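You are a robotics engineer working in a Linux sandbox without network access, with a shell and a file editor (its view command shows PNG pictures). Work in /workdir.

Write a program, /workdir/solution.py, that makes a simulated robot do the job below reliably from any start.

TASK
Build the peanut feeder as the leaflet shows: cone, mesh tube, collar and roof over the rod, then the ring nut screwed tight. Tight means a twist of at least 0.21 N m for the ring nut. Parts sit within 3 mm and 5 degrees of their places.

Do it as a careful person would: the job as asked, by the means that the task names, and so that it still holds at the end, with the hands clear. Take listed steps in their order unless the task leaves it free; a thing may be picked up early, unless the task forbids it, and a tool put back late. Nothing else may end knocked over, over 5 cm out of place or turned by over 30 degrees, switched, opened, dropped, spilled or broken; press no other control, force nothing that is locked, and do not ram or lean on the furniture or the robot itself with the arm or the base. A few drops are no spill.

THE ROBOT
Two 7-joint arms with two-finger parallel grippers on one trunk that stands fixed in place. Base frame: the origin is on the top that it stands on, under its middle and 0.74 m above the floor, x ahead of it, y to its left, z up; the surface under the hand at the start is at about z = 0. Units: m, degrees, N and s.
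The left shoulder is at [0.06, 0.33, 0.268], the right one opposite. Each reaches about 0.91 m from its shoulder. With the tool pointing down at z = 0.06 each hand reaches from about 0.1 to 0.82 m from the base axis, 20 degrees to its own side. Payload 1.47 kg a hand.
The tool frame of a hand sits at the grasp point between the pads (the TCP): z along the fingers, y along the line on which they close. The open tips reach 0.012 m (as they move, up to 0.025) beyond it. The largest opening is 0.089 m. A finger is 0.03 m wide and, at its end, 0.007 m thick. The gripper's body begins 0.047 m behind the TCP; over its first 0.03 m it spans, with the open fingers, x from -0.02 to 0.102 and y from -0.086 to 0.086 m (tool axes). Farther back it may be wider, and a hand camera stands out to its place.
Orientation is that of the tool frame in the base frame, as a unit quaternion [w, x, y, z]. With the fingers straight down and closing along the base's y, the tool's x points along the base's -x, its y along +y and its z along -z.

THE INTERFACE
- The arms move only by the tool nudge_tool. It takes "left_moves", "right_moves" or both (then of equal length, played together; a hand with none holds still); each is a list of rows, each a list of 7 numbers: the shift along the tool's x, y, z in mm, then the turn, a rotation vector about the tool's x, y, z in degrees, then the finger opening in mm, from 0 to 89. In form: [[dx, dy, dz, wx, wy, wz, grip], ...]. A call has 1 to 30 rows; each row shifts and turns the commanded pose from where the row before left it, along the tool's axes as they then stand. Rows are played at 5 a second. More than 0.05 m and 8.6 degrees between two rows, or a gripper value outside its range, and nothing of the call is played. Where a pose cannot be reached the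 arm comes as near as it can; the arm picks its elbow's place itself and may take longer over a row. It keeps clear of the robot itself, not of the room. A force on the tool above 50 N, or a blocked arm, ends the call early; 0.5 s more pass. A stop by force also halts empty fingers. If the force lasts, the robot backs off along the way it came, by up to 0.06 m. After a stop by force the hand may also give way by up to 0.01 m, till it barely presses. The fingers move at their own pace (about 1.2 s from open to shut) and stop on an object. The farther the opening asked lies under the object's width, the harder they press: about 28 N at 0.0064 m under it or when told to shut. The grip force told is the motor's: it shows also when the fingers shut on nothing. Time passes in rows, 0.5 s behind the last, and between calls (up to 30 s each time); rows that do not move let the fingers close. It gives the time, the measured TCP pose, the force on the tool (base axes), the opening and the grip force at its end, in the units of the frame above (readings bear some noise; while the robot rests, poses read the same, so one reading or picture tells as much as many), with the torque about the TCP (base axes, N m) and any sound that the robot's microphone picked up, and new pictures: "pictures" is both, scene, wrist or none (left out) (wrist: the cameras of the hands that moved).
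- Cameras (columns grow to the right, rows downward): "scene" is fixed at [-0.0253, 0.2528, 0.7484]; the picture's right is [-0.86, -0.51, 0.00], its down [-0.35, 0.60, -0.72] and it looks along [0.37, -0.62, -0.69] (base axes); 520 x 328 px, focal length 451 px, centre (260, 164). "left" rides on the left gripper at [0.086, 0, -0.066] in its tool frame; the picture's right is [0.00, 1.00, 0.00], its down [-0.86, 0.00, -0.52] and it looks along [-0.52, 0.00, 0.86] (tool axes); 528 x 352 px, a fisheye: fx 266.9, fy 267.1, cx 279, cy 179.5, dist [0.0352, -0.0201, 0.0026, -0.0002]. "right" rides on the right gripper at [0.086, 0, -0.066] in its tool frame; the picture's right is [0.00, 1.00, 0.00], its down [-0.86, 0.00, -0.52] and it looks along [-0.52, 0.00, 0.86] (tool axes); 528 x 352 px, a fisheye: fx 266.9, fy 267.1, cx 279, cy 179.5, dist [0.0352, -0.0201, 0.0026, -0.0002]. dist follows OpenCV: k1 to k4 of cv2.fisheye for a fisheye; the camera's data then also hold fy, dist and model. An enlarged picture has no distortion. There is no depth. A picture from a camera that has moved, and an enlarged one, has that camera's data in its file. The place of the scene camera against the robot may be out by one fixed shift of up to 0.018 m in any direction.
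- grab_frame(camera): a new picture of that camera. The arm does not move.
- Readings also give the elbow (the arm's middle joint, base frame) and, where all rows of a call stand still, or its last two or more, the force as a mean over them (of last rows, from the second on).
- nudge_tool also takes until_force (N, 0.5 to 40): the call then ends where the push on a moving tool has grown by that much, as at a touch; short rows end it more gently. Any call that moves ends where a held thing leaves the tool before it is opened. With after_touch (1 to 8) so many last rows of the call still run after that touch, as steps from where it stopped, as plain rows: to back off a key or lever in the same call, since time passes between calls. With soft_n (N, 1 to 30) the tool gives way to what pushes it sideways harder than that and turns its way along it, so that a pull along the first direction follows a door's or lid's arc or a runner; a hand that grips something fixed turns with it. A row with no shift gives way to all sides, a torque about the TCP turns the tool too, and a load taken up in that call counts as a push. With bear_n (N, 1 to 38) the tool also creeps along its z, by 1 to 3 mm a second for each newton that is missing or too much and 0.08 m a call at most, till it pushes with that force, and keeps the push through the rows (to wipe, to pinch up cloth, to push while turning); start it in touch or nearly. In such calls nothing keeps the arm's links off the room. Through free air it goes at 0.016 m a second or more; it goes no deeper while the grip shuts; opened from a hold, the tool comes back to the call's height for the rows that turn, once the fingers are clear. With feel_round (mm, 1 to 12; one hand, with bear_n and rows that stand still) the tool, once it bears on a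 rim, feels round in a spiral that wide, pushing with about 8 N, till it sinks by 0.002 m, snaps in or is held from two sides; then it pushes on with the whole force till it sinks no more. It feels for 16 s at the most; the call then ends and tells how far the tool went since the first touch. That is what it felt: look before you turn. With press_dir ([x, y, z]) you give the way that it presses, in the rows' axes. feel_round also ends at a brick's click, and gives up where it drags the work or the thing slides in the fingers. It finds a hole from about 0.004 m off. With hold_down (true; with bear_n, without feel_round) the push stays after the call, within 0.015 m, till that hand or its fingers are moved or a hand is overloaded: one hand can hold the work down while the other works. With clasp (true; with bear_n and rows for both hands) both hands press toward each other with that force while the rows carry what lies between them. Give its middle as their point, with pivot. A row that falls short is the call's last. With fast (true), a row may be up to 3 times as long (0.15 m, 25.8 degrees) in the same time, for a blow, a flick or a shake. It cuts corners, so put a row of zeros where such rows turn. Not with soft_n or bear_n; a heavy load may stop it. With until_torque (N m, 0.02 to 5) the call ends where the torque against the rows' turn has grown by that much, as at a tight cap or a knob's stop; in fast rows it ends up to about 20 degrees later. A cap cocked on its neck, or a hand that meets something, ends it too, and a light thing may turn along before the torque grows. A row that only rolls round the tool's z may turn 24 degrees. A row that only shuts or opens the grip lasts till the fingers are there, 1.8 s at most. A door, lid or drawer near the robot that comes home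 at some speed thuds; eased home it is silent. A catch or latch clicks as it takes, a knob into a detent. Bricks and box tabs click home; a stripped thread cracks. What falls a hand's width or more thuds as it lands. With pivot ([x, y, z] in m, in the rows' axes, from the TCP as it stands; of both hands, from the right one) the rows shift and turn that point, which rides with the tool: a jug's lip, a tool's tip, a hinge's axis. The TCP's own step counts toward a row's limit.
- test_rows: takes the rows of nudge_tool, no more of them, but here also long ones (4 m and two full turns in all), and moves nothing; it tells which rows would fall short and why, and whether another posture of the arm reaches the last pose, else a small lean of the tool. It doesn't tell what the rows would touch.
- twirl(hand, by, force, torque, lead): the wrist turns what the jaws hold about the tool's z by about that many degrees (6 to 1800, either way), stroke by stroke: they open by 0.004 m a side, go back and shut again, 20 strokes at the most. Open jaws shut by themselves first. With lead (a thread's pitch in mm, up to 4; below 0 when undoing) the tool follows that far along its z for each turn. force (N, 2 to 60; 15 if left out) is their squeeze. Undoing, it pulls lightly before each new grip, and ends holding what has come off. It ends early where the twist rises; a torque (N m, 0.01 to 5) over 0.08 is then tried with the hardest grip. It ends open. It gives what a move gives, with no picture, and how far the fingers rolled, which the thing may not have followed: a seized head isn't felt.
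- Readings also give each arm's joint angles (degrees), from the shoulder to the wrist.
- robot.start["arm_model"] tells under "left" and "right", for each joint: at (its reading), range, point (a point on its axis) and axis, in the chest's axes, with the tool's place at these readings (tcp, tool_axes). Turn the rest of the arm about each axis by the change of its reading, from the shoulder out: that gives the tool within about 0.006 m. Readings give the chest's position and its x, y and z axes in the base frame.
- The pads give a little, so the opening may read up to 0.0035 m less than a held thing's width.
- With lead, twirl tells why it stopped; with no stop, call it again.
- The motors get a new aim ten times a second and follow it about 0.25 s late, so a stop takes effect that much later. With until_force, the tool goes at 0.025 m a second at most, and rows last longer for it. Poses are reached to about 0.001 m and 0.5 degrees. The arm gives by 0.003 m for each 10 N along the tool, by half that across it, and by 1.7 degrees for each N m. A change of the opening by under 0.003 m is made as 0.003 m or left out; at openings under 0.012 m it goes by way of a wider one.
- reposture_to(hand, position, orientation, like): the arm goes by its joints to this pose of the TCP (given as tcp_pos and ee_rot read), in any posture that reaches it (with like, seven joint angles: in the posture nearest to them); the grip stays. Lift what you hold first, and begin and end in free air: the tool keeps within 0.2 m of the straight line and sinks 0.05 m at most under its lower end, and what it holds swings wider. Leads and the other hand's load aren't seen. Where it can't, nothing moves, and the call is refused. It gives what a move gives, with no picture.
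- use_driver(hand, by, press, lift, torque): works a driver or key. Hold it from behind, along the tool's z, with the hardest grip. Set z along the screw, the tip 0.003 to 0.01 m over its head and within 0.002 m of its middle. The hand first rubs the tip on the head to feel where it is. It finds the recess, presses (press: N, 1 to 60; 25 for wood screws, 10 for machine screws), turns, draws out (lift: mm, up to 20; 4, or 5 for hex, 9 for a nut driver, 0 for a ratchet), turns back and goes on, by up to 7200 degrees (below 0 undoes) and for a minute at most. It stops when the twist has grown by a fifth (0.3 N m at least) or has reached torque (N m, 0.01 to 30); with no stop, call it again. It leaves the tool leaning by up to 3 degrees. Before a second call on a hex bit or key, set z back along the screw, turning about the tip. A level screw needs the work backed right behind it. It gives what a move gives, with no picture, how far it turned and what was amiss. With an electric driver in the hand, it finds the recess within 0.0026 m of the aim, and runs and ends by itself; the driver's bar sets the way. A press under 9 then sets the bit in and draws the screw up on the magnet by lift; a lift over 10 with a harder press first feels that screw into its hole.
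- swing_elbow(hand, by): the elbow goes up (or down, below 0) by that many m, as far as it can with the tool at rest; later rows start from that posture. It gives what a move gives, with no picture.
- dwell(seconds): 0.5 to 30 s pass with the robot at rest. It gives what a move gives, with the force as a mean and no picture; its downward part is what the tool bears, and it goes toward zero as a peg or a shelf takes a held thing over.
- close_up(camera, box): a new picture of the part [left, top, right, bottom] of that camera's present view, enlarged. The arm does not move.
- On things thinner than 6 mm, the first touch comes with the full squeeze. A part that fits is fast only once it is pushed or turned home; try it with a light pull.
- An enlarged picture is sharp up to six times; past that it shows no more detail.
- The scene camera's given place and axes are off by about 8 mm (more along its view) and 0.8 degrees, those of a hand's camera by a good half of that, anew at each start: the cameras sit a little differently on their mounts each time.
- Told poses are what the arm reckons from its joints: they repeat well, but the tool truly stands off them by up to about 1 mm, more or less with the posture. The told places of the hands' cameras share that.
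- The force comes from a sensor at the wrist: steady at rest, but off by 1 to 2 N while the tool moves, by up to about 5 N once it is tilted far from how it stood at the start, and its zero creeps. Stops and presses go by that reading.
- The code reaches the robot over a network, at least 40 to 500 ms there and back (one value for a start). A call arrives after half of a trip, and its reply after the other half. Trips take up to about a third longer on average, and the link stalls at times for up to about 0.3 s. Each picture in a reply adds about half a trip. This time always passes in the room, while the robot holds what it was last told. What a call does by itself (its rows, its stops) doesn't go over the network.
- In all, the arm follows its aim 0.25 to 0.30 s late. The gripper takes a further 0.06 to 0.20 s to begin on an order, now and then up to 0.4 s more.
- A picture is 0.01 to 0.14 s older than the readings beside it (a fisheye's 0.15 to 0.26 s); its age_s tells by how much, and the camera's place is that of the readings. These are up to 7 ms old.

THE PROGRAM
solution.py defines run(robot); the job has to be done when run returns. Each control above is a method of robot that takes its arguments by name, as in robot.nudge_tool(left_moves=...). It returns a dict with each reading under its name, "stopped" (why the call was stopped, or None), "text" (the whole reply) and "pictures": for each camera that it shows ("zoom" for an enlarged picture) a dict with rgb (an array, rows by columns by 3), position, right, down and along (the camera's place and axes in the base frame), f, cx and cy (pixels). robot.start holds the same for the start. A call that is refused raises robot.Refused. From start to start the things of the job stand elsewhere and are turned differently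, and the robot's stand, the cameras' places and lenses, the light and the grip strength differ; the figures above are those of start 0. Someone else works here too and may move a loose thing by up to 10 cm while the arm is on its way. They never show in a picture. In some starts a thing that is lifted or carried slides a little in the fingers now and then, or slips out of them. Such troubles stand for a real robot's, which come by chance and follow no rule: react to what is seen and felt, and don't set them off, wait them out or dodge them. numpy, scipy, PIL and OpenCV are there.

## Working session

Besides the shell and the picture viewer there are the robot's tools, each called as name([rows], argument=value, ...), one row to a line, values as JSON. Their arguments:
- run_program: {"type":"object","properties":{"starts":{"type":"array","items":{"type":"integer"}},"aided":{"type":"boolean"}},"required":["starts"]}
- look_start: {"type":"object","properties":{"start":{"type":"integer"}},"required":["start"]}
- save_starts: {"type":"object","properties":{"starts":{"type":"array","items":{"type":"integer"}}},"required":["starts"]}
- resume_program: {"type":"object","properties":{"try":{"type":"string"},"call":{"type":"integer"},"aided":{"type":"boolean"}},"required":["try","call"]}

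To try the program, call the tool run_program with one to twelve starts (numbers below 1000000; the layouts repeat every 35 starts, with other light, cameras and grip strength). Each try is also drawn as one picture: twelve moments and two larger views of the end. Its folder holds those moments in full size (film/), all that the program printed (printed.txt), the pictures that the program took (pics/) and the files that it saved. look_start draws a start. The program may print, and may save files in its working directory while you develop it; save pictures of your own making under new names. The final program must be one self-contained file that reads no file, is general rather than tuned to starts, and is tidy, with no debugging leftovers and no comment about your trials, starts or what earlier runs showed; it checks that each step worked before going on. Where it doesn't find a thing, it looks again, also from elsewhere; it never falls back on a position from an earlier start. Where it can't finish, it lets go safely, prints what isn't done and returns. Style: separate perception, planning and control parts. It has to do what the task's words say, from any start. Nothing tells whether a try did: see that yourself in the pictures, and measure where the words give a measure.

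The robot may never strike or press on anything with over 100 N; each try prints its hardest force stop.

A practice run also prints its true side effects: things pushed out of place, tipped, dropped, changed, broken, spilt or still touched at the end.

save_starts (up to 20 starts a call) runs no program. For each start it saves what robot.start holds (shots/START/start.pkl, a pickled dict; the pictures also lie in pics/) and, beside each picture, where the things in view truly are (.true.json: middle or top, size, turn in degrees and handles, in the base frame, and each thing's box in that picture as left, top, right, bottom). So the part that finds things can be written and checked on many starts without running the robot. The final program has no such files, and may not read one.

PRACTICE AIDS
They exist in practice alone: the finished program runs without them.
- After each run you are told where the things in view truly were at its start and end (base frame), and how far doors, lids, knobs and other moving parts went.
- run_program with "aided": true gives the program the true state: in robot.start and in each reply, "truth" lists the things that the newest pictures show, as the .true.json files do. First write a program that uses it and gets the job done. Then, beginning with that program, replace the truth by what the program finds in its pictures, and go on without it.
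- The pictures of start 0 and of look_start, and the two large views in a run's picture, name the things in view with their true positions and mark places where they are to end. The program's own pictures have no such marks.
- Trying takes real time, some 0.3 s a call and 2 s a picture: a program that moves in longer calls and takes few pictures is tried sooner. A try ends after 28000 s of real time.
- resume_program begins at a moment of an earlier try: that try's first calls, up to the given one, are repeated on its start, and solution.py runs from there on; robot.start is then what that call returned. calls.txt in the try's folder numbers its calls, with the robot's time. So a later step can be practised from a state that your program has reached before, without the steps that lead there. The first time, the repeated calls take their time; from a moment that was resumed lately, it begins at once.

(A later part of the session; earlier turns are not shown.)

```bash
cd /workdir && cat src/50_arm.py src/55_room.py
```

```text
# ----------------------------------------------------------------------------------------------
# Planning: the arm
#
# A pose is [x, y, z, yaw, lean, bank]: the grasp point, the side on which the camera stands, how
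# far the hand leans over to that side, and how far the line on which the fingers close is tipped.
# ----------------------------------------------------------------------------------------------

def tool_axes(poses):
    yaw, lean, bank = np.moveaxis(np.radians(poses)[..., -3:, None], -2, 0)
    side = np.concatenate([np.cos(yaw), np.sin(yaw), 0 * yaw], axis=-1)
    closing = np.cos(bank) * np.cross(side, UP) - np.sin(bank) * UP
    down = np.cross(side, closing)
    return np.stack([np.cos(lean) * side + np.sin(lean) * down, closing, np.cos(lean) * down - np.sin(lean) * side], axis=-1)


def tool_frame(pose):
    return Frame(np.array(pose[:3]), tool_axes(pose))


def lean_and_bank(up):
    """The hand's angles at which a direction, given in tool axes, points up."""
    return np.degrees([np.arctan2(-up[0], -up[2]), np.arctan2(-up[1], np.hypot(up[0], up[2]))])


def pose_with(tool_point, at, yaw, lean, bank=0.0):
    """The pose(s) in which a point given in tool axes lies at `at`."""
    angles = np.stack(np.broadcast_arrays(yaw, lean, bank), axis=-1)
    p = at - (tool_axes(angles) @ np.asarray(tool_point)[..., None])[..., 0]
    return np.concatenate(np.broadcast_arrays(p, angles), axis=-1)


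def raised(pose, by):
    return pose + np.multiply.outer(by, [0, 0, 1, 0, 0, 0])


def yawed(pose, by):
    return pose + np.multiply.outer(by, [0, 0, 0, 1, 0, 0])


def drawn_back(pose, by):
    """The pose(s) moved back along the fingers."""
    back = np.array(pose, float)
    back[..., :3] -= by * tool_axes(back)[..., 2]
    return back


# Each link as a chain of points with a radius: the right arm with all joints at zero, from its foot.
LINKS = [
    (1, 0.050, [(0, 0, 0.268), (0, 0.08, 0.268)]),
    (2, 0.045, [(0, 0.08, 0.3), (0, 0.08, 0.37), (0, 0, 0.39), (0, 0, 0.47)]),
    (3, 0.048, [(0, 0, 0.47), (0.0525, 0, 0.561)]),
    (4, 0.045, [(0.0525, 0, 0.561), (0.0525, -0.085, 0.561), (-0.025, -0.085, 0.65), (-0.025, 0, 0.66),
                (-0.025, 0, 0.74)]),
    (5, 0.034, [(-0.025, 0, 0.74), (-0.025, -0.075, 0.82), (-0.025, -0.075, 0.9035)]),
    (6, 0.044, [(-0.025, -0.06, 0.9035), (-0.025, 0, 0.9035), (-0.101, 0, 0.88), (-0.101, 0, 0.98)]),
]


class ArmModel:
    """Kinematics of one arm, for many postures at once (joint angles in radians)."""

    def __init__(self, start, side):
        model, chest = start["arm_model"][side], np.array(start["chest position"])
        self.limits = np.radians(model["range"])
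        self.points, self.axes = model["point"] + chest, unit(np.array(model["axis"], float))
        self.tool = Frame(model["tcp"] + chest, Rotation.from_matrix(np.transpose(model["tool_axes"])).as_matrix())
        R, t = (a[0] for a in self.links(-np.radians([model["at"]])))
        self.points = np.einsum("jab,jb->ja", R[:7], self.points) + t[:7]
        self.axes = np.einsum("jab,jb->ja", R[:7], self.axes)
        self.tool = Frame(t[7], R[7]) @ self.tool
        self.foot = self.points[0] * [1, 1, 0]
        self.shoulder_height = self.points[1, 2]
        spheres = [(link, radius, *p) for link, radius, chain in LINKS for a, b in zip(chain, chain[1:])
                   for p in np.linspace(a, b, int(np.linalg.norm(np.subtract(a, b)) / 0.04) + 2)]
        spheres = np.unique(np.round(spheres, 4), axis=0)
        self.sphere_links, self.sphere_radii = spheres[:, 0].astype(int), spheres[:, 1]
        self.sphere_middles = spheres[:, 2:] + self.foot

    def links(self, q):
        """Rotation and shift of each link from where it is with all joints at zero."""
        R, t = [np.tile(np.eye(3), (len(q), 1, 1))], [np.zeros((len(q), 3))]
        for point, axis, angle in zip(self.points, self.axes, q.T):
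            K = np.cross(np.eye(3), axis)
            joint = np.eye(3) + np.multiply.outer(np.sin(angle), K) + np.multiply.outer(1 - np.cos(angle), K @ K)
            t.append(t[-1] + (R[-1] @ (point - joint @ point)[..., None])[..., 0])
            R.append(R[-1] @ joint)
        return np.stack(R, axis=1), np.stack(t, axis=1)

    def follow(self, q, poses, rounds=3, elbow=None):
        """The least joint motion that takes the tool to the poses, and by how much it falls short.

        With `elbow`, the elbow is also swung to that angle.
        """
        wanted = tool_axes(poses)
        for _ in range(rounds):
            R, t = self.links(q)
            p = R[:, 7] @ self.tool.p + t[:, 7]
            twist = 0.5 * np.cross(R[:, 7] @ self.tool.R, wanted, axis=1).sum(axis=2)
            error = np.hstack([poses[:, :3] - p, twist])
            short = np.linalg.norm(error * [1, 1, 1, 0.2, 0.2, 0.2], axis=1)
            axes = np.einsum("njab,jb->nja", R[:, :7], self.axes)
            joints = np.einsum("njab,jb->nja", R[:, :7], self.points) + t[:, :7]
            Jt = np.concatenate([np.cross(axes, p[:, None] - joints), axes], axis=2)
            if elbow is not None:
                angle, onward = self.elbow(q)
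                slope = np.einsum("nja,na->nj", np.cross(axes, joints[:, 3:4] - joints), unit(onward)) * (np.arange(7) < 3)
                Jt = np.concatenate([Jt, slope[..., None]], axis=2)
                error = np.column_stack([error, np.radians(elbow - angle) * np.linalg.norm(onward, axis=1)])
            step = Jt @ np.linalg.solve(Jt.transpose(0, 2, 1) @ Jt + 2e-5 * np.eye(error.shape[1]), error[..., None])
            q = q + np.clip(step[..., 0], -0.4, 0.4)
        return q, short

    def elbow(self, q):
        """How far the elbow has swung to the left about the line of shoulder and wrist, and its way on per radian."""
        R, t = self.links(q)
        elbow, wrist = (R[:, j] @ self.points[j] + t[:, j] - self.foot - self.shoulder_height * UP for j in (3, 5))
        left, onward = unit(np.cross(UP, wrist)), np.cross(elbow, unit(wrist))
        return np.degrees(np.arctan2(np.sum(elbow * left, axis=1), np.sum(onward * left, axis=1))), onward

    def at_rest(self, azimuth):
        """Postures with the elbow up and the hand pointing down, and their poses."""
        q = np.tile(np.radians([0, -10, 0, 120, 0, 70, 0]), (len(azimuth), 1))
        q[:, 0] = np.radians(azimuth)
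        R, t = self.links(q)
        return q, np.column_stack([R[:, 7] @ self.tool.p + t[:, 7], np.outer(azimuth, [1, 0, 0])])

    def joint_room(self, q):
        """Degrees left to the nearest joint limit."""
        return np.degrees(np.minimum(q - self.limits[:, 0], self.limits[:, 1] - q).min(axis=1))

    def tool_at(self, q):
        R, t = self.links(q[None])
        return Frame(t[0, 7], R[0, 7]) @ self.tool

    def points_at(self, q, on_tool):
        """The middles of the links' spheres, and points given in tool axes."""
        R, t = self.links(q)
        return (np.einsum("nsab,sb->nsa", R[:, self.sphere_links], self.sphere_middles) + t[:, self.sphere_links],
                np.einsum("nab,sb->nsa", R[:, 7], self.tool.outer(on_tool)) + t[:, 7:])

    def polar(self, poses):
        out = np.array(poses, float)
        offset = out[..., :3] - self.foot
        out[..., 0], out[..., 1] = np.hypot(offset[..., 0], offset[..., 1]), bearing(offset)
        return out

    def cartesian(self, polar):
        out = np.array(polar, float)
        angle = np.radians(polar[..., 1])
        out[..., 0] = self.foot[0] + polar[..., 0] * np.cos(angle)
        out[..., 1] = self.foot[1] + polar[..., 0] * np.sin(angle)
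        return out

    def unwound(self, stretches):
        """Stretches with whole turns taken off their yaws, so that the wrist begins each within its range."""
        first = self.polar(stretches[..., :1, :])
        twist = first[..., 3] - first[..., 1]
        return yawed(stretches, wrap(twist) - twist)

    def between(self, a, b, share):
        """Poses on the way from `a` to `b` that swings round the arm's foot."""
        return self.cartesian((1 - share) * self.polar(a) + share * self.polar(b))


# ----------------------------------------------------------------------------------------------
# Planning: what is in the way
# ----------------------------------------------------------------------------------------------

LEFT_PARKED = np.array([0.35, 0.33, 0.36, 200.0, 0.0, 0.0])
ELBOW_ANGLES = (0, 20, -20, 40, -40, 60, 80)
TIGHT, BLOCKED = 3.0, 100.0


def segment_distance(points, a, b):
    a, b = np.asarray(a, float), np.asarray(b, float)
    share = np.clip((points - a) @ (b - a) / ((b - a) @ (b - a)), 0, 1)
    return np.linalg.norm(points - a - share[..., None] * (b - a), axis=-1)


def cylinder_distance(points, foot, radius, height):
    out = np.hypot(points[..., 0] - foot[0], points[..., 1] - foot[1]) - radius
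    above = points[..., 2] - height
    return np.hypot(np.maximum(out, 0), np.maximum(above, 0)) + np.minimum(np.maximum(out, above), 0)


@dataclass
class Room:
    """What is known of the surroundings.

    `places` holds the dish and the loose parts; `stack` lists what rides on the dish, with heights.
    The parts in `upset` may have fallen, so they may lie anywhere and in any way.
    """
    right_wall: float
    front_wall: float
    leaflets: list = field(default_factory=list)
    bare: np.ndarray = None
    places: dict = field(default_factory=dict)
    stack: list = field(default_factory=lambda: [(DISH, 0.0), (ROD, 0.0)])
    last_seen: dict = field(default_factory=dict)
    upset: set = field(default_factory=set)

    def lose(self, shape, place=None):
        """Forget a thing's place, but keep it, or else the given one, as the first at which to search."""
        place = self.places.pop(shape, place)
        if place:
            self.last_seen[shape] = place.outer(shape.middle) * [1, 1, 0]

    def layers(self, shape):
        return self.stack if shape is DISH else [(shape, 0.0)]

    def bodies(self, without=None):
        return [(layer, place @ Frame(height * UP)) for shape, place in self.places.items() if shape is not without
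                for layer, height in self.layers(shape)]

    def furniture_distance(self, points):
        x, y = points[..., 0], points[..., 1]
        door_frame = 0.04 * ramp(x, 0.0, -0.06)
        camera_pole = segment_distance(points, (-0.01, 0, 0), (-0.2, 0, 0.7)) - 0.06
        left_arm = segment_distance(points, (0.0, 0.36, 0.4), LEFT_PARKED[:3] + 0.1 * UP) - 0.14
        return np.min([y - self.right_wall - door_frame, self.front_wall - x, camera_pole, left_arm]
                      + [leaflet.distance(points) for leaflet in self.leaflets], axis=0)

    def parts_distance(self, points, shapes):
        """Distance to the nearest of these things, up to 0.08."""
        distance = np.full(points.shape[:-1], 0.08)
        for shape in set(shapes) & set(self.places):
            for layer, height in self.layers(shape):
                local = self.places[shape].inner(points) - height * UP
                near = np.linalg.norm(local - layer.middle, axis=-1) < layer.reach + 0.08
                distance[near] = np.minimum(distance[near], layer.distance(local[near]))
        return distance

    def spots_for(self, shape):
        """Points of the table where a part may be; only one that has fallen may lie on another."""
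        spots = GRID[(GRID[..., 0] > -0.06) & (GRID[..., 1] < 0.25)]
        spots = spots[(spots[:, 0] < self.front_wall) & (spots[:, 1] > self.right_wall)]
        for other, place in self.places.items():
            if other is not shape and shape not in self.upset:
                gap = np.linalg.norm((spots - place.outer(other.middle))[:, :2], axis=1)
                spots = spots[gap > 0.8 * max(other.radius, shape.radius)]
        return spots

    def clearings(self, foot, near, radius):
        """A few points of bare table, each with a cost: best are roomy ones, close by and in easy reach of the arm."""
        space = cv2.distanceTransform(self.bare.astype(np.uint8), cv2.DIST_L2, 3)[::3, ::3].ravel() * CELL
        spots = GRID[::3, ::3].reshape(-1, 3)
        space = np.min([space, self.parts_distance(spots + 0.01 * UP, self.places),
                        self.furniture_distance(spots) - 0.06], axis=0)
        costs = 200 * np.maximum(min(radius + 0.04, 0.08) - space, 0) + 3 * np.linalg.norm((spots - near)[:, :2], axis=1)
        costs += 30 * np.maximum(np.abs(np.linalg.norm(spots - foot, axis=1) - 0.31) - 0.07, 0)
        for _ in range(4):
            best = np.argmin(costs)
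            yield spots[best], costs[best]
            costs[np.linalg.norm(spots - spots[best], axis=1) < 0.06] = np.inf


@dataclass
class Load:
    """What the hand is like on a stretch: its opening, and what it holds and where (in tool axes)."""
    opening: float
    shape: Shape = None
    seat: Frame = None

    def spheres(self):
        if self.shape is None:
            return np.zeros((0, 4))
        size = min(self.shape.radius, self.shape.height / 2)
        middles = [(self.shape.radius - size) * heading(angle) + z * UP for angle in range(0, 360, 45)
                   for z in np.linspace(size, self.shape.height - size, 3)]
        middles = self.seat.outer(np.unique(np.round(middles, 4), axis=0))
        return np.column_stack([middles, np.full(len(middles), 1.15 * size)])

    @property
    def upright(self):
        """The hand's lean and bank at which the held part stands upright."""
        return lean_and_bank(self.seat.R[:, 2])

    def depth(self, poses):
        """How far hand and load reach down below the grasp point."""
        spheres = np.vstack([hand_spheres(self.opening), self.spheres()])
        return (spheres[:, 3] - tool_axes(poses)[..., 2, :] @ spheres[:, :3].T).max(axis=-1)


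@dataclass
class Route:
    """A way to the stretch with this number: through corners for the tool, or through postures."""
    cost: float
    number: int
    stretch: np.ndarray
    corners: np.ndarray = None
    postures: np.ndarray = None


class Planner:
    """Chooses ways for the whole arm by playing many candidates on its model."""

    def __init__(self, arm, room):
        self.arm, self.room = arm, room
        self.failed_poses = []

    def passing_height(self, load, poses):
        """The height of the grasp point at which hand and load pass above the feeder."""
        top = max(height + shape.height for shape, height in self.room.stack)
        return top + load.depth(poses) + (0.025 if load.shape else 0.012)

    def slacks(self, q, load, touching=(), floor=0.0):
        """For each posture, the room to spare on several counts (below 0: too tight).

        The pads and the load may meet the table and the things in `touching`; the rest has to keep above `floor`.
        """
        arm, room = self.arm, self.room
        local = np.vstack([hand_spheres(load.opening), load.spheres()])
        links, hand = arm.points_at(q, local[:, :3])
        outer, inner = arm.sphere_links >= 5, arm.sphere_links <= 2
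        front = np.concatenate([hand, links[:, outer]], axis=1)
        radii = np.concatenate([local[:, 3], arm.sphere_radii[outer]])
        body = np.ones(len(radii), bool)
        body[:PAD_SPHERES] = body[len(local) - len(load.spheres()):len(local)] = False
        column = np.minimum(cylinder_distance(front, arm.foot, 0.048, arm.shoulder_height),
                            cylinder_distance(front, arm.foot, 0.066, 0.12))
        upper_arm = np.linalg.norm(front[:, PAD_SPHERES:, None] - links[:, None, inner], axis=-1)
        upper_arm -= radii[PAD_SPHERES:, None] + arm.sphere_radii[inner]
        return {
            "arm and furniture": (room.furniture_distance(links) - arm.sphere_radii).min(axis=1) - 0.022,
            "hand and furniture": (room.furniture_distance(hand) - local[:, 3]).min(axis=1) - 0.005,
            "hand and parts": 2 * ((room.parts_distance(front, set(room.places) - set(touching)) - radii).min(axis=1) - 0.003),
            "hand and its work": 8 * (room.parts_distance(front[:, body], touching) - radii[body]).min(axis=1),
            "hand and table": 3 * ((front[:, body, 2] - radii[body]).min(axis=1) - floor - 0.002),
            "hand and column": (column - radii).min(axis=1) - 0.005,
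            "hand and upper arm": upper_arm.min(axis=(1, 2)) + 0.015,
            "joints": 0.003 * (arm.joint_room(q) - 3),
        }

    def least_slack(self, q, load, touching=(), grace=0.0, floor=0.0):
        return np.min(np.array(list(self.slacks(q, load, touching, floor).values())) + grace, axis=0)

    def play(self, q, ways, load, touching=(), grace=0.0):
        """Follow ways (candidate, corner, pose) from `q`: the end postures and the least slack on each."""
        q = np.array(np.broadcast_to(q, (len(ways), 7)))
        least = np.ones(len(ways))
        for a, b in zip(ways.transpose(1, 0, 2), ways.transpose(1, 0, 2)[1:]):
            size = np.abs(self.arm.polar(b) - self.arm.polar(a)) / [0.05, 15, 0.05, 18, 15, 15]
            steps = np.maximum(np.ceil(size.max(axis=1)), 1)
            for step in range(1, int(steps.max()) + 1):
                i = np.flatnonzero((step <= steps) & (least > -0.03))
                if len(i):
                    poses = self.arm.between(a[i], b[i], step / steps[i, None])
                    q[i], short = self.arm.follow(q[i], poses)
                    slack = self.least_slack(q[i], load, touching, grace)
                    least[i] = np.minimum(least[i], np.where(short < 0.004, slack, -1.0))
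        return q, least

    def is_open(self, q, way, load, touching=()):
        """Whether the arm gets along a way without using up all its margins."""
        return self.play(q, np.array([way]), load, touching)[1][0] > -0.008

    def postures(self, stretches, load, touching=()):
        """A posture in which to begin each stretch of corners, and the stretch's cost.

        If all are tight with the elbow up, other places of the elbow are tried.
        """
        stretches = self.arm.unwound(np.concatenate([stretches[:, :1], stretches], axis=1))
        q, rest = self.arm.at_rest(self.arm.polar(stretches[:, 0])[:, 1])
        for share in np.linspace(0, 1, 9)[1:]:
            q, _ = self.arm.follow(q, self.arm.between(rest, stretches[:, 0], share), rounds=2)
        best, costs = q.copy(), tightness(self.play(q, stretches, load, touching)[1])
        for elbow in ELBOW_ANGLES if costs.min() > TIGHT else ():
            swung = self.arm.follow(q, stretches[:, 0], rounds=8, elbow=elbow)[0]
            others = 1 + tightness(self.play(swung, stretches, load, touching)[1])
            best[others < costs], costs = swung[others < costs], np.minimum(others, costs)
        return best, costs

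    def rate(self, stretches, load, touching=()):
        return self.postures(stretches, load, touching)[1] + distrust(stretches, self.failed_poses)

    def ways(self, start, goal, load):
        """Candidate corners from `start` to `goal` that pass above everything on the table."""
        a, b = self.arm.polar(start), self.arm.polar(goal)
        b[3] = b[1] + wrap(b[3] - b[1])
        yaws = [b[3]] if abs(b[3] - b[1]) < 150 else [b[3], b[3] - 360 * np.sign(b[3] - b[1])]
        heights = self.passing_height(load, np.linspace(a, b, 5))
        for yaw, radius, extra, timing in itertools.product(yaws, (None, 0.24, 0.32, 0.4), (0.0, 0.08), (0, 1, 2)):
            b[3] = yaw
            first, second = a.copy(), b.copy()
            if timing == 1:
                first[3:] = a[1] + b[3] - b[1], *b[4:]
            if timing == 2:
                second[3:] = b[1] + a[3] - a[1], *a[4:]
            for corner in (first, second):
                corner[0] = radius or corner[0]
                corner[2] = max(corner[2], heights.max() + extra)
            yield self.arm.cartesian(np.array([a, raised(a, max(heights[0] - a[2], 0)), first, second, b]))

    def route(self, q, start, stretches, costs, load, touching=()):
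        """The best safe route to the beginning of one of the stretches.

        It leads the tool through corners or, where that is tight, the joints through postures.
        Where the arm already stands too tight, a route may be as tight, but no worse.
        """
        grace = np.maximum(0.004 - np.array(list(self.slacks(q[None], load).values())), 0)
        numbers = [i for i in np.argsort(costs)[:6] if costs[i] < BLOCKED]
        if not numbers:
            raise NoWay("no room for the arm")
        options = [(way, yawed(stretches[i], way[-1, 3] - stretches[i, 0, 3]), i)
                   for i in numbers for way in self.ways(start, stretches[i, 0], load)]
        ways, onward, goals = map(np.array, zip(*options))
        change = np.abs(np.diff(ways, axis=1))
        seconds = np.maximum(np.linalg.norm(change[..., :3], axis=-1) / 0.17, np.linalg.norm(change[..., 3:], axis=-1) / 35)
        arrived, slack = self.play(q, ways, load, grace=grace)
        tight = tightness(slack) + 0.5 * tightness(self.play(arrived, onward, load, touching)[1])
        totals = costs[goals] + tight + 0.05 * seconds.sum(axis=1)
        k = np.argmin(totals)
        best = Route(totals[k], goals[k], onward[k], corners=ways[k, 1:])
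        if tight[k] > TIGHT or totals[k] > costs.min() + 2 * TIGHT:
            for i, goal, cramped in zip(numbers, *self.postures(stretches[numbers], load, touching)):
                least = costs[i] + 0.5 * cramped + 1.5
                if least < best.cost:
                    postures, cost = self.by_joints(q, goal, load, grace)
                    route = Route(least + cost, i, self.arm.unwound(stretches[i]), postures=postures)
                    best = min(best, route, key=lambda option: option.cost)
        if best.cost > BLOCKED:
            raise NoWay("no safe way for the arm")
        return best

    def by_joints(self, q, goal, load, grace):
        """Postures from `q` to `goal` by way of one of many drawn at random, and the cost of that."""
        draw, middle = np.random.default_rng(0), (q + goal) / 2
        tools = [self.arm.tool_at(posture).p for posture in (q, goal)]
        rests = self.arm.at_rest(draw.uniform(-20, 20, 400) + bearing(np.mean(tools, axis=0) - self.arm.foot))[0]
        rests[:, 6] = middle[6]
        vias = middle + draw.random((400, 1)) * (rests - middle) + draw.random((400, 1)) * draw.normal(0, 0.7, (400, 7))
        floor = min(tools[0][2], tools[1][2], 0.16) - 0.06
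        lengths = np.abs(vias - q).max(axis=1) + np.abs(vias - goal).max(axis=1)
        kept = np.argsort(0.3 * lengths + tightness(self.least_slack(vias, load, grace=grace, floor=floor)))[:50]
        ways = np.concatenate([np.linspace(q, vias[kept], 21)[1:], np.linspace(vias[kept], goal, 21)[1:]])
        slack = self.least_slack(ways.reshape(-1, 7), load, grace=grace, floor=floor).reshape(40, -1).min(axis=0)
        costs = 0.3 * lengths[kept] + tightness(slack)
        return np.array([vias[kept[np.argmin(costs)]], goal]), costs.min()

    def climbed(self, poses, load, slant=1.0):
        """The poses taken up to passing height, `slant` times as slantwise as the fingers point, or as is wise."""
        height = np.maximum(self.passing_height(load, poses) - poses[..., 2], 0.01)[..., None]
        back = -tool_axes(poses)[..., 2]
        aside = slant * back[..., :2] / np.maximum(back[..., 2:], 0.75)
        return poses + height * np.concatenate([aside, np.broadcast_to([1, 0, 0, 0], (*aside.shape[:-1], 4))], axis=-1)

    def way_up(self, q, start, load):
        """Corners that take the hand from the table to passing height: straight up, or along the fingers."""
        clear = raised(start, 0.02) if load.shape else drawn_back(start, 0.03)
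        ways = np.array([[clear, self.climbed(clear, load, slant)] for slant in (0, 0.5, 1)])
        q = self.arm.follow(q[None], clear[None])[0]
        return ways[np.argmin(tightness(self.play(q, ways, load)[1]) + [0, 0.2, 0.4])]


def distrust(stretches, failed_poses):
    """The cost of ending near poses at which the arm has failed before."""
    change = stretches[:, -1:] - np.reshape(failed_poses, (-1, 6))
    unlike = np.linalg.norm(change[..., :3], axis=-1) / 0.06 + np.linalg.norm(wrap(change[..., 3:]), axis=-1) / 45
    return 4 * TIGHT * ramp(unlike, 1, 0).sum(axis=1)


def tightness(slack):
    """The cost of having little room to spare."""
    return 4 * ramp(slack, 0.04, 0.0) ** 2 + (slack <= 0) * (3 - slack) * BLOCKED
```

```bash
cd /workdir && cat src/20_camera.py src/30_fit.py src/40_search.py
```

```text
# ----------------------------------------------------------------------------------------------
# Perception: pictures and colours
# ----------------------------------------------------------------------------------------------

class Lens:
    """Pinhole or fisheye projection between camera axes and pixels."""

    def __init__(self, data):
        self.f = np.array([data["f"], data.get("fy", data["f"])])
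        self.c = np.array([data["cx"], data["cy"]])
        self.k = np.array(data["dist"]) if data.get("model") == "fisheye" else None
        self.size = np.array(data["rgb"].shape[1::-1])

    def project(self, q):
        if self.k is None:
            return q[..., :2] / np.maximum(q[..., 2:], 1e-4) * self.f + self.c
        r = np.hypot(q[..., 0], q[..., 1]) + 1e-12
        t = np.arctan2(r, q[..., 2])
        d = t * np.polyval([*self.k[::-1], 1.0], np.minimum(t, 1.5) ** 2)
        return q[..., :2] * (d / r)[..., None] * self.f + self.c

    def shows(self, uv, border=2):
        inside = np.all((uv > border) & (uv < self.size - 1 - border), axis=-1)
        if self.k is None:
            return inside
        return inside & (np.linalg.norm((uv - self.c) / self.f, axis=-1) < FISHEYE_FIELD)


def log_colours(rgb, blur):
    """Per pixel: red against green, blue against yellow, and brightness, all as logarithms."""
    r, g, b = cv2.split(np.log(cv2.GaussianBlur(rgb.astype(np.float32), (0, 0), blur) + 6))
    return np.dstack([r - g, b - (r + g) / 2, (r + g + b) / 3])


def wood_colour(rgb):
    """The table's colour in a picture that shows a good deal of it."""
    c = log_colours(rgb, 1.0)
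    return np.median(c[(c[..., 0] > 0.05) & (c[..., 1] < -0.25) & (c[..., 2] > 3.6)], axis=0)


def likeness(c, material):
    """How much (0 to 1) log colours, taken relative to the table's, look like a material."""
    red, blue, bright = c[..., 0], c[..., 1], c[..., 2]
    if material == "wood":
        return ramp(np.hypot(1.4 * red, blue), 0.2, 0.1) * ramp(bright, -2.0, -1.6)
    if material == "green":
        return ramp(red + 0.3 * blue, -0.1, -0.22) * ramp(blue, 0.1, 0.25)
    if material == "yellow":
        return ramp(blue, -0.3, -0.8)
    if material == "brass":
        return ramp(blue, -0.1, -0.3) * ramp(red, -0.2, -0.1)
    grey = ramp(blue, 0.05, 0.2) * ramp(red + 0.3 * blue, -0.2, -0.12)
    if material == "steel":
        return grey * ramp(bright, -1.2, -0.8)
    if material == "paper":
        return grey * ramp(bright, -0.9, -0.5)
    return np.maximum(grey * ramp(bright, 0.0, -0.4), ramp(bright, -1.4, -1.9) * ramp(red, -0.45, -0.3))


class Picture:
    """A picture with the camera's told place and the corrected one."""

    def __init__(self, data, mount, wood):
        self.lens = Lens(data)
        axes = np.array([data["right"], data["down"], data["along"]], float).T
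        self.told = Frame(np.array(data["position"], float), Rotation.from_matrix(axes).as_matrix())
        self.camera = self.told @ mount
        self.rgb = data["rgb"]
        self.smooth = cv2.GaussianBlur(self.rgb.astype(np.float32), (0, 0), 0.8)
        self.colours = log_colours(self.rgb, 0.8) - wood.astype(np.float32)
        self.free = self.lens.shows(np.moveaxis(np.indices(self.lens.size), 0, -1)).T.astype(np.float32, order="C")
        self.maps = {}

    def project(self, points):
        return self.lens.project(self.camera.inner(points))

    def pixel_size(self, point):
        return max(np.linalg.norm(self.camera.inner(point)), 0.03) / self.lens.f[0]

    def cover(self, points):
        """Leave out the pixels behind the hull of these points."""
        uv = np.clip(self.project(points), -1e4, 1e4)
        cv2.fillConvexPoly(self.free, cv2.convexHull(np.round(uv).astype(np.int32)), 0.0)

    def material(self, name):
        if name not in self.maps:
            self.maps[name] = likeness(self.colours, name).astype(np.float32)
        return self.maps[name]

    def busy(self, radius):
        """The strength of the edges round each pixel, 0 in plain patches wider than twice the radius."""
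        if radius not in self.maps:
            edges = 2 * np.linalg.norm(np.dstack(np.gradient(self.smooth, axis=(0, 1))), axis=-1)
            self.maps[radius] = cv2.morphologyEx(edges, cv2.MORPH_CLOSE, np.ones((2 * radius + 1,) * 2))
        return self.maps[radius]

    def mesh(self, point):
        """How much (0 to 1) each pixel looks like wire mesh that is as far away as the point."""
        return ramp(self.busy(int(0.003 / self.pixel_size(point))) / (np.linalg.norm(self.smooth, axis=-1) + 40), 0.06, 0.11)

    @staticmethod
    def sample(image, uv):
        count = uv.size // 2
        block = np.resize(np.clip(uv, -1e4, 1e4).astype(np.float32), (count // 256 + 1, 256, 2))
        values = cv2.remap(image, block, None, cv2.INTER_LINEAR)
        return values.reshape(-1, *image.shape[2:])[:count].reshape(uv.shape[:-1] + image.shape[2:])


# ----------------------------------------------------------------------------------------------
# Perception: fitting outlines to pictures
# ----------------------------------------------------------------------------------------------

@dataclass
class Thing:
    """Shapes, each at a height above a common place, whose place a fit may change.

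    `doubt` says by how much: three shifts and three turns, about the axes `axes`. After a fit,
    `match` (0 to 1) tells how well every picture bears out the silhouette that it shows best.
    """
    layers: list
    place: Frame
    doubt: tuple
    axes: np.ndarray = field(default_factory=lambda: np.eye(3))
    measured: tuple = None
    match: float = 0.0

    @property
    def matches(self):
        return self.match > self.layers[0][0].GOOD_MATCH

    def bodies(self):
        return [(shape, self.place @ Frame(height * UP)) for shape, height in self.layers]


def visible_outline(picture, shape, place, fellows, others):
    """The outline without its hidden points, and how much of the silhouette that the `fellows` leave is in view."""
    points, outward, outer = shape.outline(place.inner(picture.camera.p))
    points, outward = place.outer(points), outward @ place.R.T

    def uncovered(bodies):
        hidden = [body.hides(frame.inner(picture.camera.p), frame.inner(points)) for body, frame in bodies]
        return ~np.any(hidden + [np.zeros(len(points), bool)], axis=0)

    bare = uncovered(fellows)
    seen = bare & uncovered(others) & (picture.sample(picture.free, picture.project(points)) > 0.99)
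    return points[seen], outward[seen], outer[seen], np.sum(seen & outer) / max(np.sum(bare & outer), 1)


def find_edges(picture, material, uv, normals, outer, reach, pixel):
    """The likeliest edges along each normal: their offsets in pixels, and how clear they are (0 to 1).

    An edge is clear if it runs along the outline and has a calm side, unlike a wire of the mesh;
    on the silhouette, the material should also end there.
    """
    span = max(np.ceil(reach / pixel), 3)
    offsets = np.arange(-span, span + 0.1, 0.5)

    def sample(image, across, along=0):
        line = uv[:, None] + (offsets + across)[:, None] * normals[:, None]
        return picture.sample(image, line + along * normals[:, None, ::-1] * [1, -1])

    step = np.linalg.norm(sample(picture.smooth, 1) - sample(picture.smooth, -1), axis=-1)
    crossing = np.linalg.norm(sample(picture.smooth, 0, 1) - sample(picture.smooth, 0, -1), axis=-1)
    busy, like = picture.busy(int(0.002 / pixel)), picture.material(material)
    noise = np.hypot(1.4 * crossing, 1.2 * np.minimum(sample(busy, -5), sample(busy, 5)))
    contrast = np.sqrt(np.maximum(step ** 2 - noise ** 2, 0)) / (np.linalg.norm(sample(picture.smooth, 0), axis=-1) + 40)
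    ends = np.clip(np.maximum(sample(like, -3), sample(like, -1.5)) - 0.8 * sample(like, 3), 0, 1)
    clear = ramp(np.sqrt(contrast), 0.12, 0.36) * np.where(outer[:, None], 0.5 + 0.5 * ends, 0.6)
    clear *= sample(picture.free, -3) * sample(picture.free, 3)
    before, peak, after = step[:, :-2], step[:, 1:-1], step[:, 2:]
    clear = clear[:, 1:-1] * (peak >= before) * (peak > after)
    exact = offsets[1:-1] + 0.25 * (before - after) / np.minimum(before - 2 * peak + after, -1e-9)
    best = np.argsort(-clear, axis=1)[:, :5]
    return np.take_along_axis(exact, best, 1), np.take_along_axis(clear, best, 1)


@dataclass
class Edges:
    """Outline points that move by `slopes @ x` pixels, and the edges that each of them may belong to."""
    slopes: np.ndarray
    offsets: np.ndarray
    clear: np.ndarray
    pixel_sizes: np.ndarray
    prior: np.ndarray

    def pixels(self, tolerance):
        return np.maximum(max(tolerance, 2.5e-4) / self.pixel_sizes, 0.6)

    def support(self, guesses, tolerance):
        misses = ((guesses @ self.slopes.T)[..., None] - self.offsets) / self.pixels(tolerance)[:, None]
        return self.clear / (1 + misses ** 2 / 2) ** 2

    def worth(self, guesses, tolerance):
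        return self.support(guesses, tolerance).max(axis=2).sum(axis=1) - np.sum(guesses @ self.prior * guesses, axis=1)

    def equations(self, guesses, tolerance):
        """Normal equations that draw each point to its best edge."""
        support = self.support(guesses, tolerance)
        weights = 0.2 * support.max(axis=2) / self.pixels(tolerance) ** 2
        aims = self.offsets[np.arange(len(self.offsets)), support.argmax(axis=2)]
        return self.prior + (self.slopes.T * weights[:, None]) @ self.slopes, ((weights * aims) @ self.slopes)[..., None]

    def settle(self, guesses, tolerance):
        """Improve the guesses with a shrinking tolerance, dropping the worse ones on the way."""
        for step, tolerance in enumerate(np.geomspace(tolerance, 2.5e-4, 9)):
            guesses = guesses[np.argsort(-self.support(guesses, tolerance).max(axis=2).sum(axis=1))[:max(120 >> step, 6)]]
            guesses = np.linalg.solve(*self.equations(guesses, tolerance))[..., 0]
        return guesses


class Fit:
    """Moves things and the camera's mount till their outlines lie on the pictures' edges.

    Unknowns: the mount (6); for each picture the arm's error (3) and a bias of its edges (1);
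    for each thing its place (6). Turns are in radians here.
    """

    def __init__(self, things, pictures, mount, certainty, obstacles=()):
        self.things, self.pictures, self.mount, self.obstacles = things, pictures, mount, list(obstacles)
        self.first_places = [thing.place for thing in things]
        doubts = np.concatenate([np.ones(6)] + [[4e-4] * 3 + [0.25]] * len(pictures)
                                + [np.array(thing.doubt) * np.repeat([1, np.pi / 180], 3) + 1e-6 for thing in things])
        self.prior = np.diag(doubts ** -2.0)
        self.prior[:6, :6] = certainty
        self.x = np.zeros(len(doubts))
        self.information, self.score = self.prior, 0.0

    def picture_columns(self, k):
        return slice(6 + 4 * k, 10 + 4 * k)

    def thing_columns(self, k):
        first = 6 + 4 * len(self.pictures) + 6 * k
        return slice(first, first + 6)

    @property
    def new_mount(self):
        return self.mount @ Frame(self.x[:3], turn(np.degrees(self.x[3:6])))

    @property
    def new_certainty(self):
        return np.linalg.inv(np.linalg.inv(self.information)[:6, :6])

    def apply(self):
        for k, picture in enumerate(self.pictures):
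            picture.camera = (picture.told @ self.new_mount).shifted(self.x[self.picture_columns(k)][:3])
        for k, (thing, first) in enumerate(zip(self.things, self.first_places)):
            shift, spin = self.x[self.thing_columns(k)].reshape(2, 3) @ thing.axes.T
            thing.place = Frame(first.p + shift, turn(np.degrees(spin)) @ first.R)

    def sightings(self, reach):
        """For each outline in each picture: linear equations for its points, and the edges near them."""
        bodies = [(k, shape, frame) for k, thing in enumerate(self.things) for shape, frame in thing.bodies()]
        for (j, picture), (k, shape, frame) in itertools.product(enumerate(self.pictures), bodies):
            thing, camera = self.things[k], picture.camera
            if thing.measured and shape not in thing.measured:
                continue
            fellows = [(s, f) for i, s, f in bodies if i == k and f is not frame]
            others = [(s, f) for i, s, f in bodies if i != k] + self.obstacles
            points, outward, outer, share = visible_outline(picture, shape, frame, fellows, others)
            if len(points) < 10:
                continue
            uv = picture.project(points)
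            normals = unit(picture.project(points + 1e-4 * outward) - uv)
            pixel = picture.pixel_size(frame.p)
            offsets, clear = find_edges(picture, shape.material, uv, normals, outer, reach, pixel)
            slope = np.stack([np.sum((picture.project(points + 1e-5 * e) - uv) * normals, axis=1) / 1e-5
                              for e in np.eye(3)], axis=1)
            A = np.zeros((len(points), len(self.x)))
            A[:, :6] = -np.hstack([slope @ camera.R, np.cross(points - camera.p, slope) @ camera.R])
            A[:, self.thing_columns(k)] = np.hstack([slope @ thing.axes, np.cross(points - thing.place.p, slope) @ thing.axes])
            A[:, self.picture_columns(j)][:, :3] = -slope
            offsets = offsets + (A @ self.x)[:, None]
            A[:, self.picture_columns(j)][:, 3] = outer
            yield (A, offsets, clear, np.full(len(points), pixel)), (j, k, share, outer)

    def run(self, reach, shifts=()):
        """Search widely, from many first guesses, and then twice more close to the best.

        `shifts` tells, where that is known, how to move each picture's camera so that the outlines fit.
        """
        for k, shift in enumerate(shifts):
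            self.x[self.picture_columns(k)][:3] = shift
        matches = np.zeros((len(self.pictures), len(self.things)))
        drawn = np.random.default_rng(0).multivariate_normal(self.x, np.linalg.inv(self.prior), 800, method="cholesky")
        for guesses in (drawn, drawn[:0], drawn[:0]):
            self.apply()
            found = list(self.sightings(reach))
            if not found:
                break
            edges = Edges(*map(np.concatenate, zip(*(rows for rows, _ in found))), self.prior)
            guesses = np.vstack([edges.settle(guesses, 0.08 * reach), edges.settle(self.x[None], 0.25 * reach)])
            worth = edges.worth(guesses, 0)
            self.x, self.score = guesses[np.argmax(worth)], worth.max() / len(edges.offsets)
            self.information = edges.equations(self.x[None], 0)[0][0]
            reach = max(reach / 4, 0.0015)
        for rows, (j, k, share, outer) in found:
            A, offsets, clear, pixel_sizes = rows
            support = Edges(A, offsets, ramp(clear, 0, 0.5), pixel_sizes, self.prior).support(self.x, 5e-4).max(axis=1)[outer]
            matches[j, k] = max(matches[j, k], support.sum() / max(len(support), 20) * ramp(share, 0.1, 0.25))
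        for thing, match in zip(self.things, matches.min(axis=0)):
            thing.match = match
        self.apply()
        return self


# ----------------------------------------------------------------------------------------------
# Perception: spotting parts on the table
# ----------------------------------------------------------------------------------------------

def shares(picture, points, materials):
    """For each row of points: the share that is in view, and the shares of those that show each material."""
    uv = picture.project(points)
    seen = picture.sample(picture.free, uv)
    return [seen.mean(axis=1)] + [(seen * picture.sample(picture.material(name), uv)).sum(axis=1) / (seen.sum(axis=1) + 1e-6)
                                  for name in materials]


def spot(picture, layers, spots, tilts, crowded):
    """Scored places for a thing above the `spots`, best first.

    It has its colour, and wood round it; where it may be `crowded`, other colours round it count too.
    """
    shape = layers[0][0]
    inside = np.vstack([layer.skin(-0.003, 12) + height * UP for layer, height in layers if layer is not ROD])
    directions = circle(1.0, UP, 24) + np.resize([0.02, -0.02], 24)[:, None] * UP
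    found = []
    for tilt in tilts:
        core = shape.lying(tilt, 0).outer(inside)
        skin = shape.lying(tilt, 0).outer(shape.skin())
        halo = skin[np.argmax(directions @ skin.T, axis=1)] + 0.007 * directions
        likely = spots[shares(picture, spots[:, None] + core[::5], [shape.material])[1] > 0.1]
        for yaw in range(0, 360, 15) if tilt % 180 or shape is NUT else [0]:
            R = turn(yaw * UP)
            seen, wood, own = shares(picture, likely[:, None] + core @ R.T, ["wood", shape.material])
            seen_round, wood_round, own_round = shares(picture, likely[:, None] + halo @ R.T, ["wood", shape.material])
            apart = np.maximum(wood_round, crowded * (0.7 - own_round))
            score = (1 - wood) * ramp(own, 0.05, 0.25 if shape is DISH else 0.7) * apart
            score *= ramp(np.minimum(seen, seen_round), 0.2, 0.75)
            found.append(np.column_stack([score, likely, np.tile([tilt, yaw], (len(likely), 1))]))
    found = np.vstack(found)
    while len(found):
        score, *middle, tilt, yaw = found[np.argmax(found[:, 0])]
        yield score, shape.lying(tilt, yaw).shifted(middle)
        found = found[np.linalg.norm(found[:, 1:4] - middle, axis=1) > shape.reach]


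def shows_mesh(picture, place):
    """Whether most of the tube's wall, at this place, looks like mesh."""
    uv = picture.project(place.outer(circle(TUBE.radius, UP, 24)[:, None] + np.outer(np.linspace(0.015, 0.095, 9), UP)))
    seen = picture.sample(picture.free, uv)
    return np.sum(seen * picture.sample(picture.mesh(place.p), uv)) > 0.65 * seen.sum()


def silhouette(picture, shape, place, scale):
    """A mask of the body in the picture, shrunk by `scale`."""
    mask = np.zeros(np.round(scale * picture.lens.size[::-1]).astype(int), np.float32)

    def pixels(points):
        return np.round(8 * scale * np.clip(picture.project(place.outer(points)), -1e4, 1e4)).astype(np.int32)

    rims = [pixels(circle(r, UP, 24) + z * UP) for r, z in shape.profile]
    for a, b in zip(rims, rims[1:]):
        cv2.fillConvexPoly(mask, cv2.convexHull(np.vstack([a, b])), 1.0, shift=3)
    for middle, axis, radius, wire in shape.rings:
        thickness = max(round(2 * wire * scale / picture.pixel_size(place.p)), 1)
        cv2.polylines(mask, [pixels(circle(radius, axis, 24) + middle)], True, 1.0, thickness, shift=3)
    return mask


def tumbled(picture, shape, middle):
    """Some places, unlike each other, in which a part lying near `middle` would cover most of its colour."""
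    eye, scale, reach = picture.camera.p, min(picture.pixel_size(middle) / 0.0007, 1.0), 30
    own = picture.mesh(middle) if shape is TUBE else picture.material(shape.material)
    own = cv2.morphologyEx(own, cv2.MORPH_CLOSE, np.ones((int(3 / scale),) * 2))
    evidence = cv2.resize((own - 0.4) * picture.free, np.round(scale * picture.lens.size).astype(int), interpolation=cv2.INTER_AREA)
    evidence, found = np.pad(evidence, reach), []
    tilts = {*shape.rests, *range(0, 91 if shape is TUBE else 181, 15)}
    for tilt, roll in itertools.product(tilts, range(0, 180, 30) if shape is NUT else [0]):
        for yaw in range(0, 360, 15) if tilt % 180 else [0]:
            place = shape.lying(tilt, yaw, roll)
            seen_at = eye + (middle - eye) * (place.outer(shape.middle)[2] - eye[2]) / (middle - eye)[2]
            place = place.shifted(seen_at * [1, 1, 0])
            _, cover, _, best = cv2.minMaxLoc(cv2.matchTemplate(evidence, silhouette(picture, shape, place, scale), cv2.TM_CCORR))
            slopes = scale * (picture.project(seen_at + 0.001 * np.eye(3)[:2]) - picture.project(seen_at)) / 0.001
            shift = np.linalg.solve(slopes.T, np.subtract(best, reach))
            found.append((cover * (1.05 if tilt in shape.rests and tilt * roll == 0 else 1), place.shifted([*shift, 0])))
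    places = []
    for _, place in sorted(found, key=lambda entry: -entry[0]):
        if all(angle_between(place.R[:, 2], other.R[:, 2]) > 20 or shape is NUT and abs(place.R[:, 0] @ other.R[:, 0]) < 0.9
               for other in places):
            places.append(place)
            if len(places) == 10:
                break
    return places


def best_turned(picture, shape, place):
    """The place turned about its axis, and shifted a little, so that the shape covers most of its colour."""
    places = [place @ Frame(np.array([x, y, 0]), turn(yaw * UP))
              for yaw in range(0, 180, 10) for x, y in itertools.product((-0.002, 0, 0.002), repeat=2)]
    points = np.array([p.outer(shape.skin(-0.0015)) for p in places])
    return places[np.argmax(shares(picture, points, [shape.material])[1])]
```

```bash
cd /workdir && cat dev/x3.py && cat dev/dbg.py && ls runs | tail -20 && cat runs/033*/printed.txt | head -60
```

```text
def _run(robot):
    job=Job(robot); job.park_left_arm(); job.survey(); mv,h,room,pl=job.mover,job.hand,job.room,job.mover.planner
    for p in PARTS: job.find(p)
    def shift():
        job.find(NUT); place=room.places[NUT]; whole=Handle(0,0,49)
        best=[]
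        for yaw in YAWS:
            g=Clamp(NUT,whole,yaw,30); po=g.pose(place); near=drawn_back(po,.05); best.append((g,np.array([pl.climbed(near,Load(.069)),near,po])))
        st=np.array([b[1] for b in best]); h.asked_opening=.069; mv.rise()
        c=pl.rate(st,Load(.069),[NUT])+np.abs(wrap(YAWS-bearing(place.R[:,0]),90))/10
        k=mv.travel(st,c,[NUT]); mv.go(st[k,1]); mv.reach_in(st[k,2],.04); h.set_fingers(0); room.upset.add(NUT)
        h.held=Load(h.opening,NUT,h.frame.inverse()@place); e=h.pose.copy(); e[:2]+=np.array([.33,-.2])-place.p[:2]; e[2]+=.002; room.lose(NUT)
        h.line(e,shift=.01); mv.release(); mv.rise()
    shift()
    trials=[(l,x,d) for l,x in((15,8),(15,12.3),(25,12.3),(45,12.3),(0,0),(35,12.3),(25,14.5),(45,14.5)) for d in (4.7,3.7,2.7,1.7)]
    dead=set()
    for lean,x,d in trials:
        if (lean,x) in dead: continue
        try:
            job.find(NUT); place=room.places[NUT]
            def pose_for(place,side,sg):
                return pose_with([sg*x/1000,0,finger_reach(.03)-d/1000],place.outer(.0235*UP),bearing(place.R[:,0])+side,sg*lean)
            opts=[(s,sg) for s in(-90,90) for sg in(1,-1)]; P=np.array([pose_for(place,*o) for o in opts]); near=drawn_back(P,.05)
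            st=np.stack([pl.climbed(near,Load(.043)),near,P],1); h.asked_opening=.043
            if h.pose[2]<.1 and np.abs(wrap(P[:,3:]-h.pose[3:])).max(1).min()<20: k=np.abs(wrap(P[:,3:]-h.pose[3:])).max(1).argmin()
            else: k=mv.travel(st,pl.rate(st,Load(.043),[NUT]),[NUT])
            mv.go(st[k,1]); place=job.scout.check(NUT); po=pose_for(place,*opts[k])
            low=tool_frame(po).outer(fingertips(.03))[:,2].min()
            if low<0: po=raised(po,-low)
            mv.go(drawn_back(po,.02)); h.line(po,shift=.005); h.line(po); f0=h.force
            loc=h.frame.inner(place.outer(.0235*UP)); h.set_fingers(0); w=h.opening; fz=h.force[2]-f0[2]
            t=_L['truth'].get(NUT)
            _print(lean,x,d,'low %.1f'%(1000*low),opts[k],'x %.1f y %.1f depth %.1f'%(1000*loc[0],1000*loc[1],1000*(finger_reach(.03)-loc[2])),'w %.1f Fz %.1f'%(1000*w,fz),t['tilt'],t['yaw'])
            h.set_fingers(.043); h.line(drawn_back(h.pose,.05))
            if w<.028: dead.add((lean,x)); room.lose(NUT); mv.rise()
        except Trouble as e: _print('trouble',e); room.lose(NUT)


# ---------------- dev wrapper: logs calls, fits and plans to files
import pickle, time, os, traceback, sys
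np.set_printoptions(precision=4,suppress=True,linewidth=200)
_NAMES={'feeder dish':DISH,'feeder cone':CONE,'mesh tube':TUBE,'tube collar':COLLAR,'feeder roof':ROOF,'ring nut':NUT}
_L=dict(log=[],txt=[],truth={},fits=[],t0=time.process_time())
def _say(*a): _L['txt'].append('[%d] '%(len(_L['log'])-1)+' '.join(str(x) for x in a))
def _mm(v): return np.round(1000*np.array(v),1).tolist()
class _Logged:
    def __init__(s,robot): s._r=robot; s.start=robot.start; s.Refused=robot.Refused; _L['log'].append(('start',{},robot.start))
    def __getattr__(s,name):
        def call(**kw):
            r=getattr(s._r,name)(**kw); _L['log'].append((name,kw,r))
            if r.get('truth'): _L['truth']={_NAMES[t['name']]:t for t in r['truth'] if t['name'] in _NAMES}
            if 'right_tcp_pos' in r and name not in('grab_frame','close_up'):
                f=sys._getframe(1); who=[]
                while f and len(who)<3:
                    if f.f_code.co_name not in('send','follow','line','w','call'): who.append(f.f_code.co_name)
                    f=f.f_back
                rows=kw.get('right_moves') or kw.get('left_moves') or []
                snd=[l[:80] for l in r['text'].split('\n') if 'sound' in l.lower() or 'heard' in l.lower()]
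                _say('  ',name[:5],'<'.join(who),len(rows),{k:v for k,v in kw.items() if k in('until_force','bear_n','until_torque','feel_round')} or '','t',r['time'],'p',_mm(r['right_tcp_pos']),'F',r['right_contact_force'],'Tz',r['right_ft_torque'][2],'w',_mm(r['right_grip_width']),(r['stopped'] or '')[:150],snd or '')
            return r
        return call
def _terr(shape,place):
    t=_L['truth'].get(shape)
    if not t: return ''
    c=place.outer((0.079 if shape is DISH else .0195 if shape is NUT else shape.height/2)*UP)
    return 'err %s tilt %.1f/%s'%(_mm(c-t['centre']),place.tilt,t['tilt'])+(' yaw %.0f/%s'%(bearing(place.R[:,0]),t['yaw']) if shape is NUT else '')
def _wrap(cls,name,after):
    f=getattr(cls,name)
    def w(s,*a,**k):
        r=f(s,*a,**k); after(s,r,*a,**k); return r
    setattr(cls,name,w)
_f0=Eyes.fit
def _fit(s,things,pictures,reach,obstacles=(),shifts=()):
    who=sys._getframe(1).f_code.co_name; F=lambda f:(f.p.copy(),f.R.copy())
    rec=dict(idx=len(_L['log'])-1,who=who,things=[([(a.name,h) for a,h in t.layers],F(t.place),t.doubt,t.axes,t.measured and [m.name for m in t.measured]) for t in things],
      pics=[(p._idx,np.packbits(p.free>.5)) for p in pictures],reach=reach,obs=[(a.name,F(f)) for a,f in obstacles],mount=F(s.mount),cert=s.certainty,wood=s.wood)
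    rec["shifts"]=shifts; r=_f0(s,things,pictures,reach,obstacles,shifts); rec['out']=[(F(t.place),t.match) for t in things]; _L['fits'].append(rec)
    for t in things if who not in('<lambda>',) or sys._getframe(2).f_code.co_name=='confirm' else ():
        sh,pl=t.bodies()[0]; _say('fit',who,sh.name,_mm(pl.p),'match %.2f'%t.match,_terr(sh,pl))
    if who=='calibrate' and len(pictures)>1: _say('mount',_mm(r.new_mount.p),Rotation.from_matrix(r.new_mount.R).as_rotvec(degrees=True).round(2),'sd',(np.sqrt(np.diag(np.linalg.inv(r.new_certainty)))*np.repeat([1000,57.3],3)).round(2))
    return r
Eyes.fit=_fit
_wrap(Eyes,'develop',lambda s,r,*a:setattr(r,'_idx',len(_L['log'])-1))
def _route(s,r,q,start,stretches,costs,load,touching=()):
    n=r.number; _L['q']=r.postures[-1] if r.corners is None else s.play(q,np.vstack([start,r.corners])[None],load)[0][0]
    _say('route to',(r.stretch[0]*[1000,1000,1000,1,1,1]).round().tolist(),'cost %.1f min %.1f total %.1f'%(costs[n],costs.min(),r.cost),'JOINTS %s'%np.degrees(np.vstack([q,r.postures])).round().astype(int).tolist() if r.corners is None else '','cpu %.0f'%(time.process_time()-_L['t0']))
_wrap(Planner,'route',_route)
_wrap(Mover,'travel',lambda s,r,*a,**k:_say('arrived; joint miss %.0f'%np.degrees(np.abs(s.hand.q-_L['q']).max()),np.degrees(s.hand.q).round()))
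_wrap(Job,'map_room',lambda s,r,*a:_say('room',round(s.room.right_wall,3),round(s.room.front_wall,3),[(l.foot.p[:2].round(3).tolist(),round(bearing(l.foot.R[:,0]))) for l in s.room.leaflets]))
_print=print
def print(*a): _say('PRINT',*a); _print(*a)
_run=run
def run(robot):
    try: _run(_Logged(robot))
    except Exception: _say(traceback.format_exc()); _print(traceback.format_exc()[-400:])
    finally:
        _say('cpu %.0f'%(time.process_time()-_L['t0']))
        pickle.dump(_L['log'],open('log.pkl','wb')); pickle.dump(_L['fits'],open('fits.pkl','wb')); open('dbg.txt','w').write('\n'.join(_L['txt'])+'\n')
_r1=Planner.route
def _r2(s,q,start,stretches,costs,load,touching=()):
    try: return _r1(s,q,start,stretches,costs,load,touching)
    except NoWay:
        _say('NOWAY from',start.round(3),np.degrees(q).round(),'min cost %.1f'%costs.min(),stretches[costs.argmin(),0].round(3))
        r=s.room; F=lambda f:(f.p,f.R)
        _L.setdefault('noway',[]).append(dict(q=q,start=start,stretches=stretches,costs=costs,load=(load.opening,load.shape and load.shape.name,load.seat and F(load.seat)),touching=[t.name for t in touching],
          walls=(r.right_wall,r.front_wall),leaflets=[(F(l.foot),l.half_width) for l in r.leaflets],bare=r.bare,places={k.name:F(v) for k,v in r.places.items()},stack=[(a.name,h) for a,h in r.stack]))
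        pickle.dump(_L['noway'][:6],open('noway.pkl','wb')); raise
Planner.route=_r2
027_start22
027_start27
027_start29
027_start3
027_start34
027_start8
028_start12
028_start22
028_start29
028_start34
029_start29
030_start29
031_start29
032_start1
032_start14
032_start22
032_start27
032_start29
032_start34
033_start29
15 8 4.7 low 1.9 (90, -1) x -7.8 y -0.0 depth 4.4 w 16.4 Fz 2.5 91 -155.0
15 12.3 4.7 low 3.0 (90, -1) x -12.7 y 0.3 depth 5.4 w 16.8 Fz 1.7 84 -136.0
25 12.3 4.7 low 2.6 (-90, 1) x 12.6 y -0.4 depth 5.0 w 16.8 Fz 2.3 76 -124.0
45 12.3 4.7 low 3.5 (90, -1) x -11.4 y 0.6 depth 4.4 w 5.6 Fz 1.6 74 -59.0
0 0 4.7 low 10.8 (90, -1) x 3.7 y 1.0 depth 9.6 w 18.0 Fz 0.5 5 21.0
35 12.3 4.7 low 18.6 (90, 1) x 12.8 y -0.2 depth 4.9 w 30.0 Fz 0.3 0 20.0
35 12.3 3.7 low 19.5 (90, 1) x 12.1 y -0.4 depth 4.6 w 30.0 Fz 0.5 0 20.0
35 12.3 2.7 low 20.3 (90, 1) x 13.0 y -0.2 depth 3.2 w 28.4 Fz 4.6 0 20.0
35 12.3 1.7 low 21.0 (90, 1) x 12.0 y 0.5 depth 2.1 w 28.0 Fz 3.7 0 20.0
25 14.5 4.7 low 19.4 (90, 1) x 14.2 y -0.7 depth 4.8 w 30.0 Fz 0.6 0 20.0
25 14.5 3.7 low 20.4 (90, 1) x 14.0 y -0.8 depth 3.4 w 0.0 Fz 0.2 0 53.0
45 14.5 4.7 low 20.1 (90, -1) x -13.7 y -0.2 depth 4.0 w 5.6 Fz 3.8 2 138.0
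```

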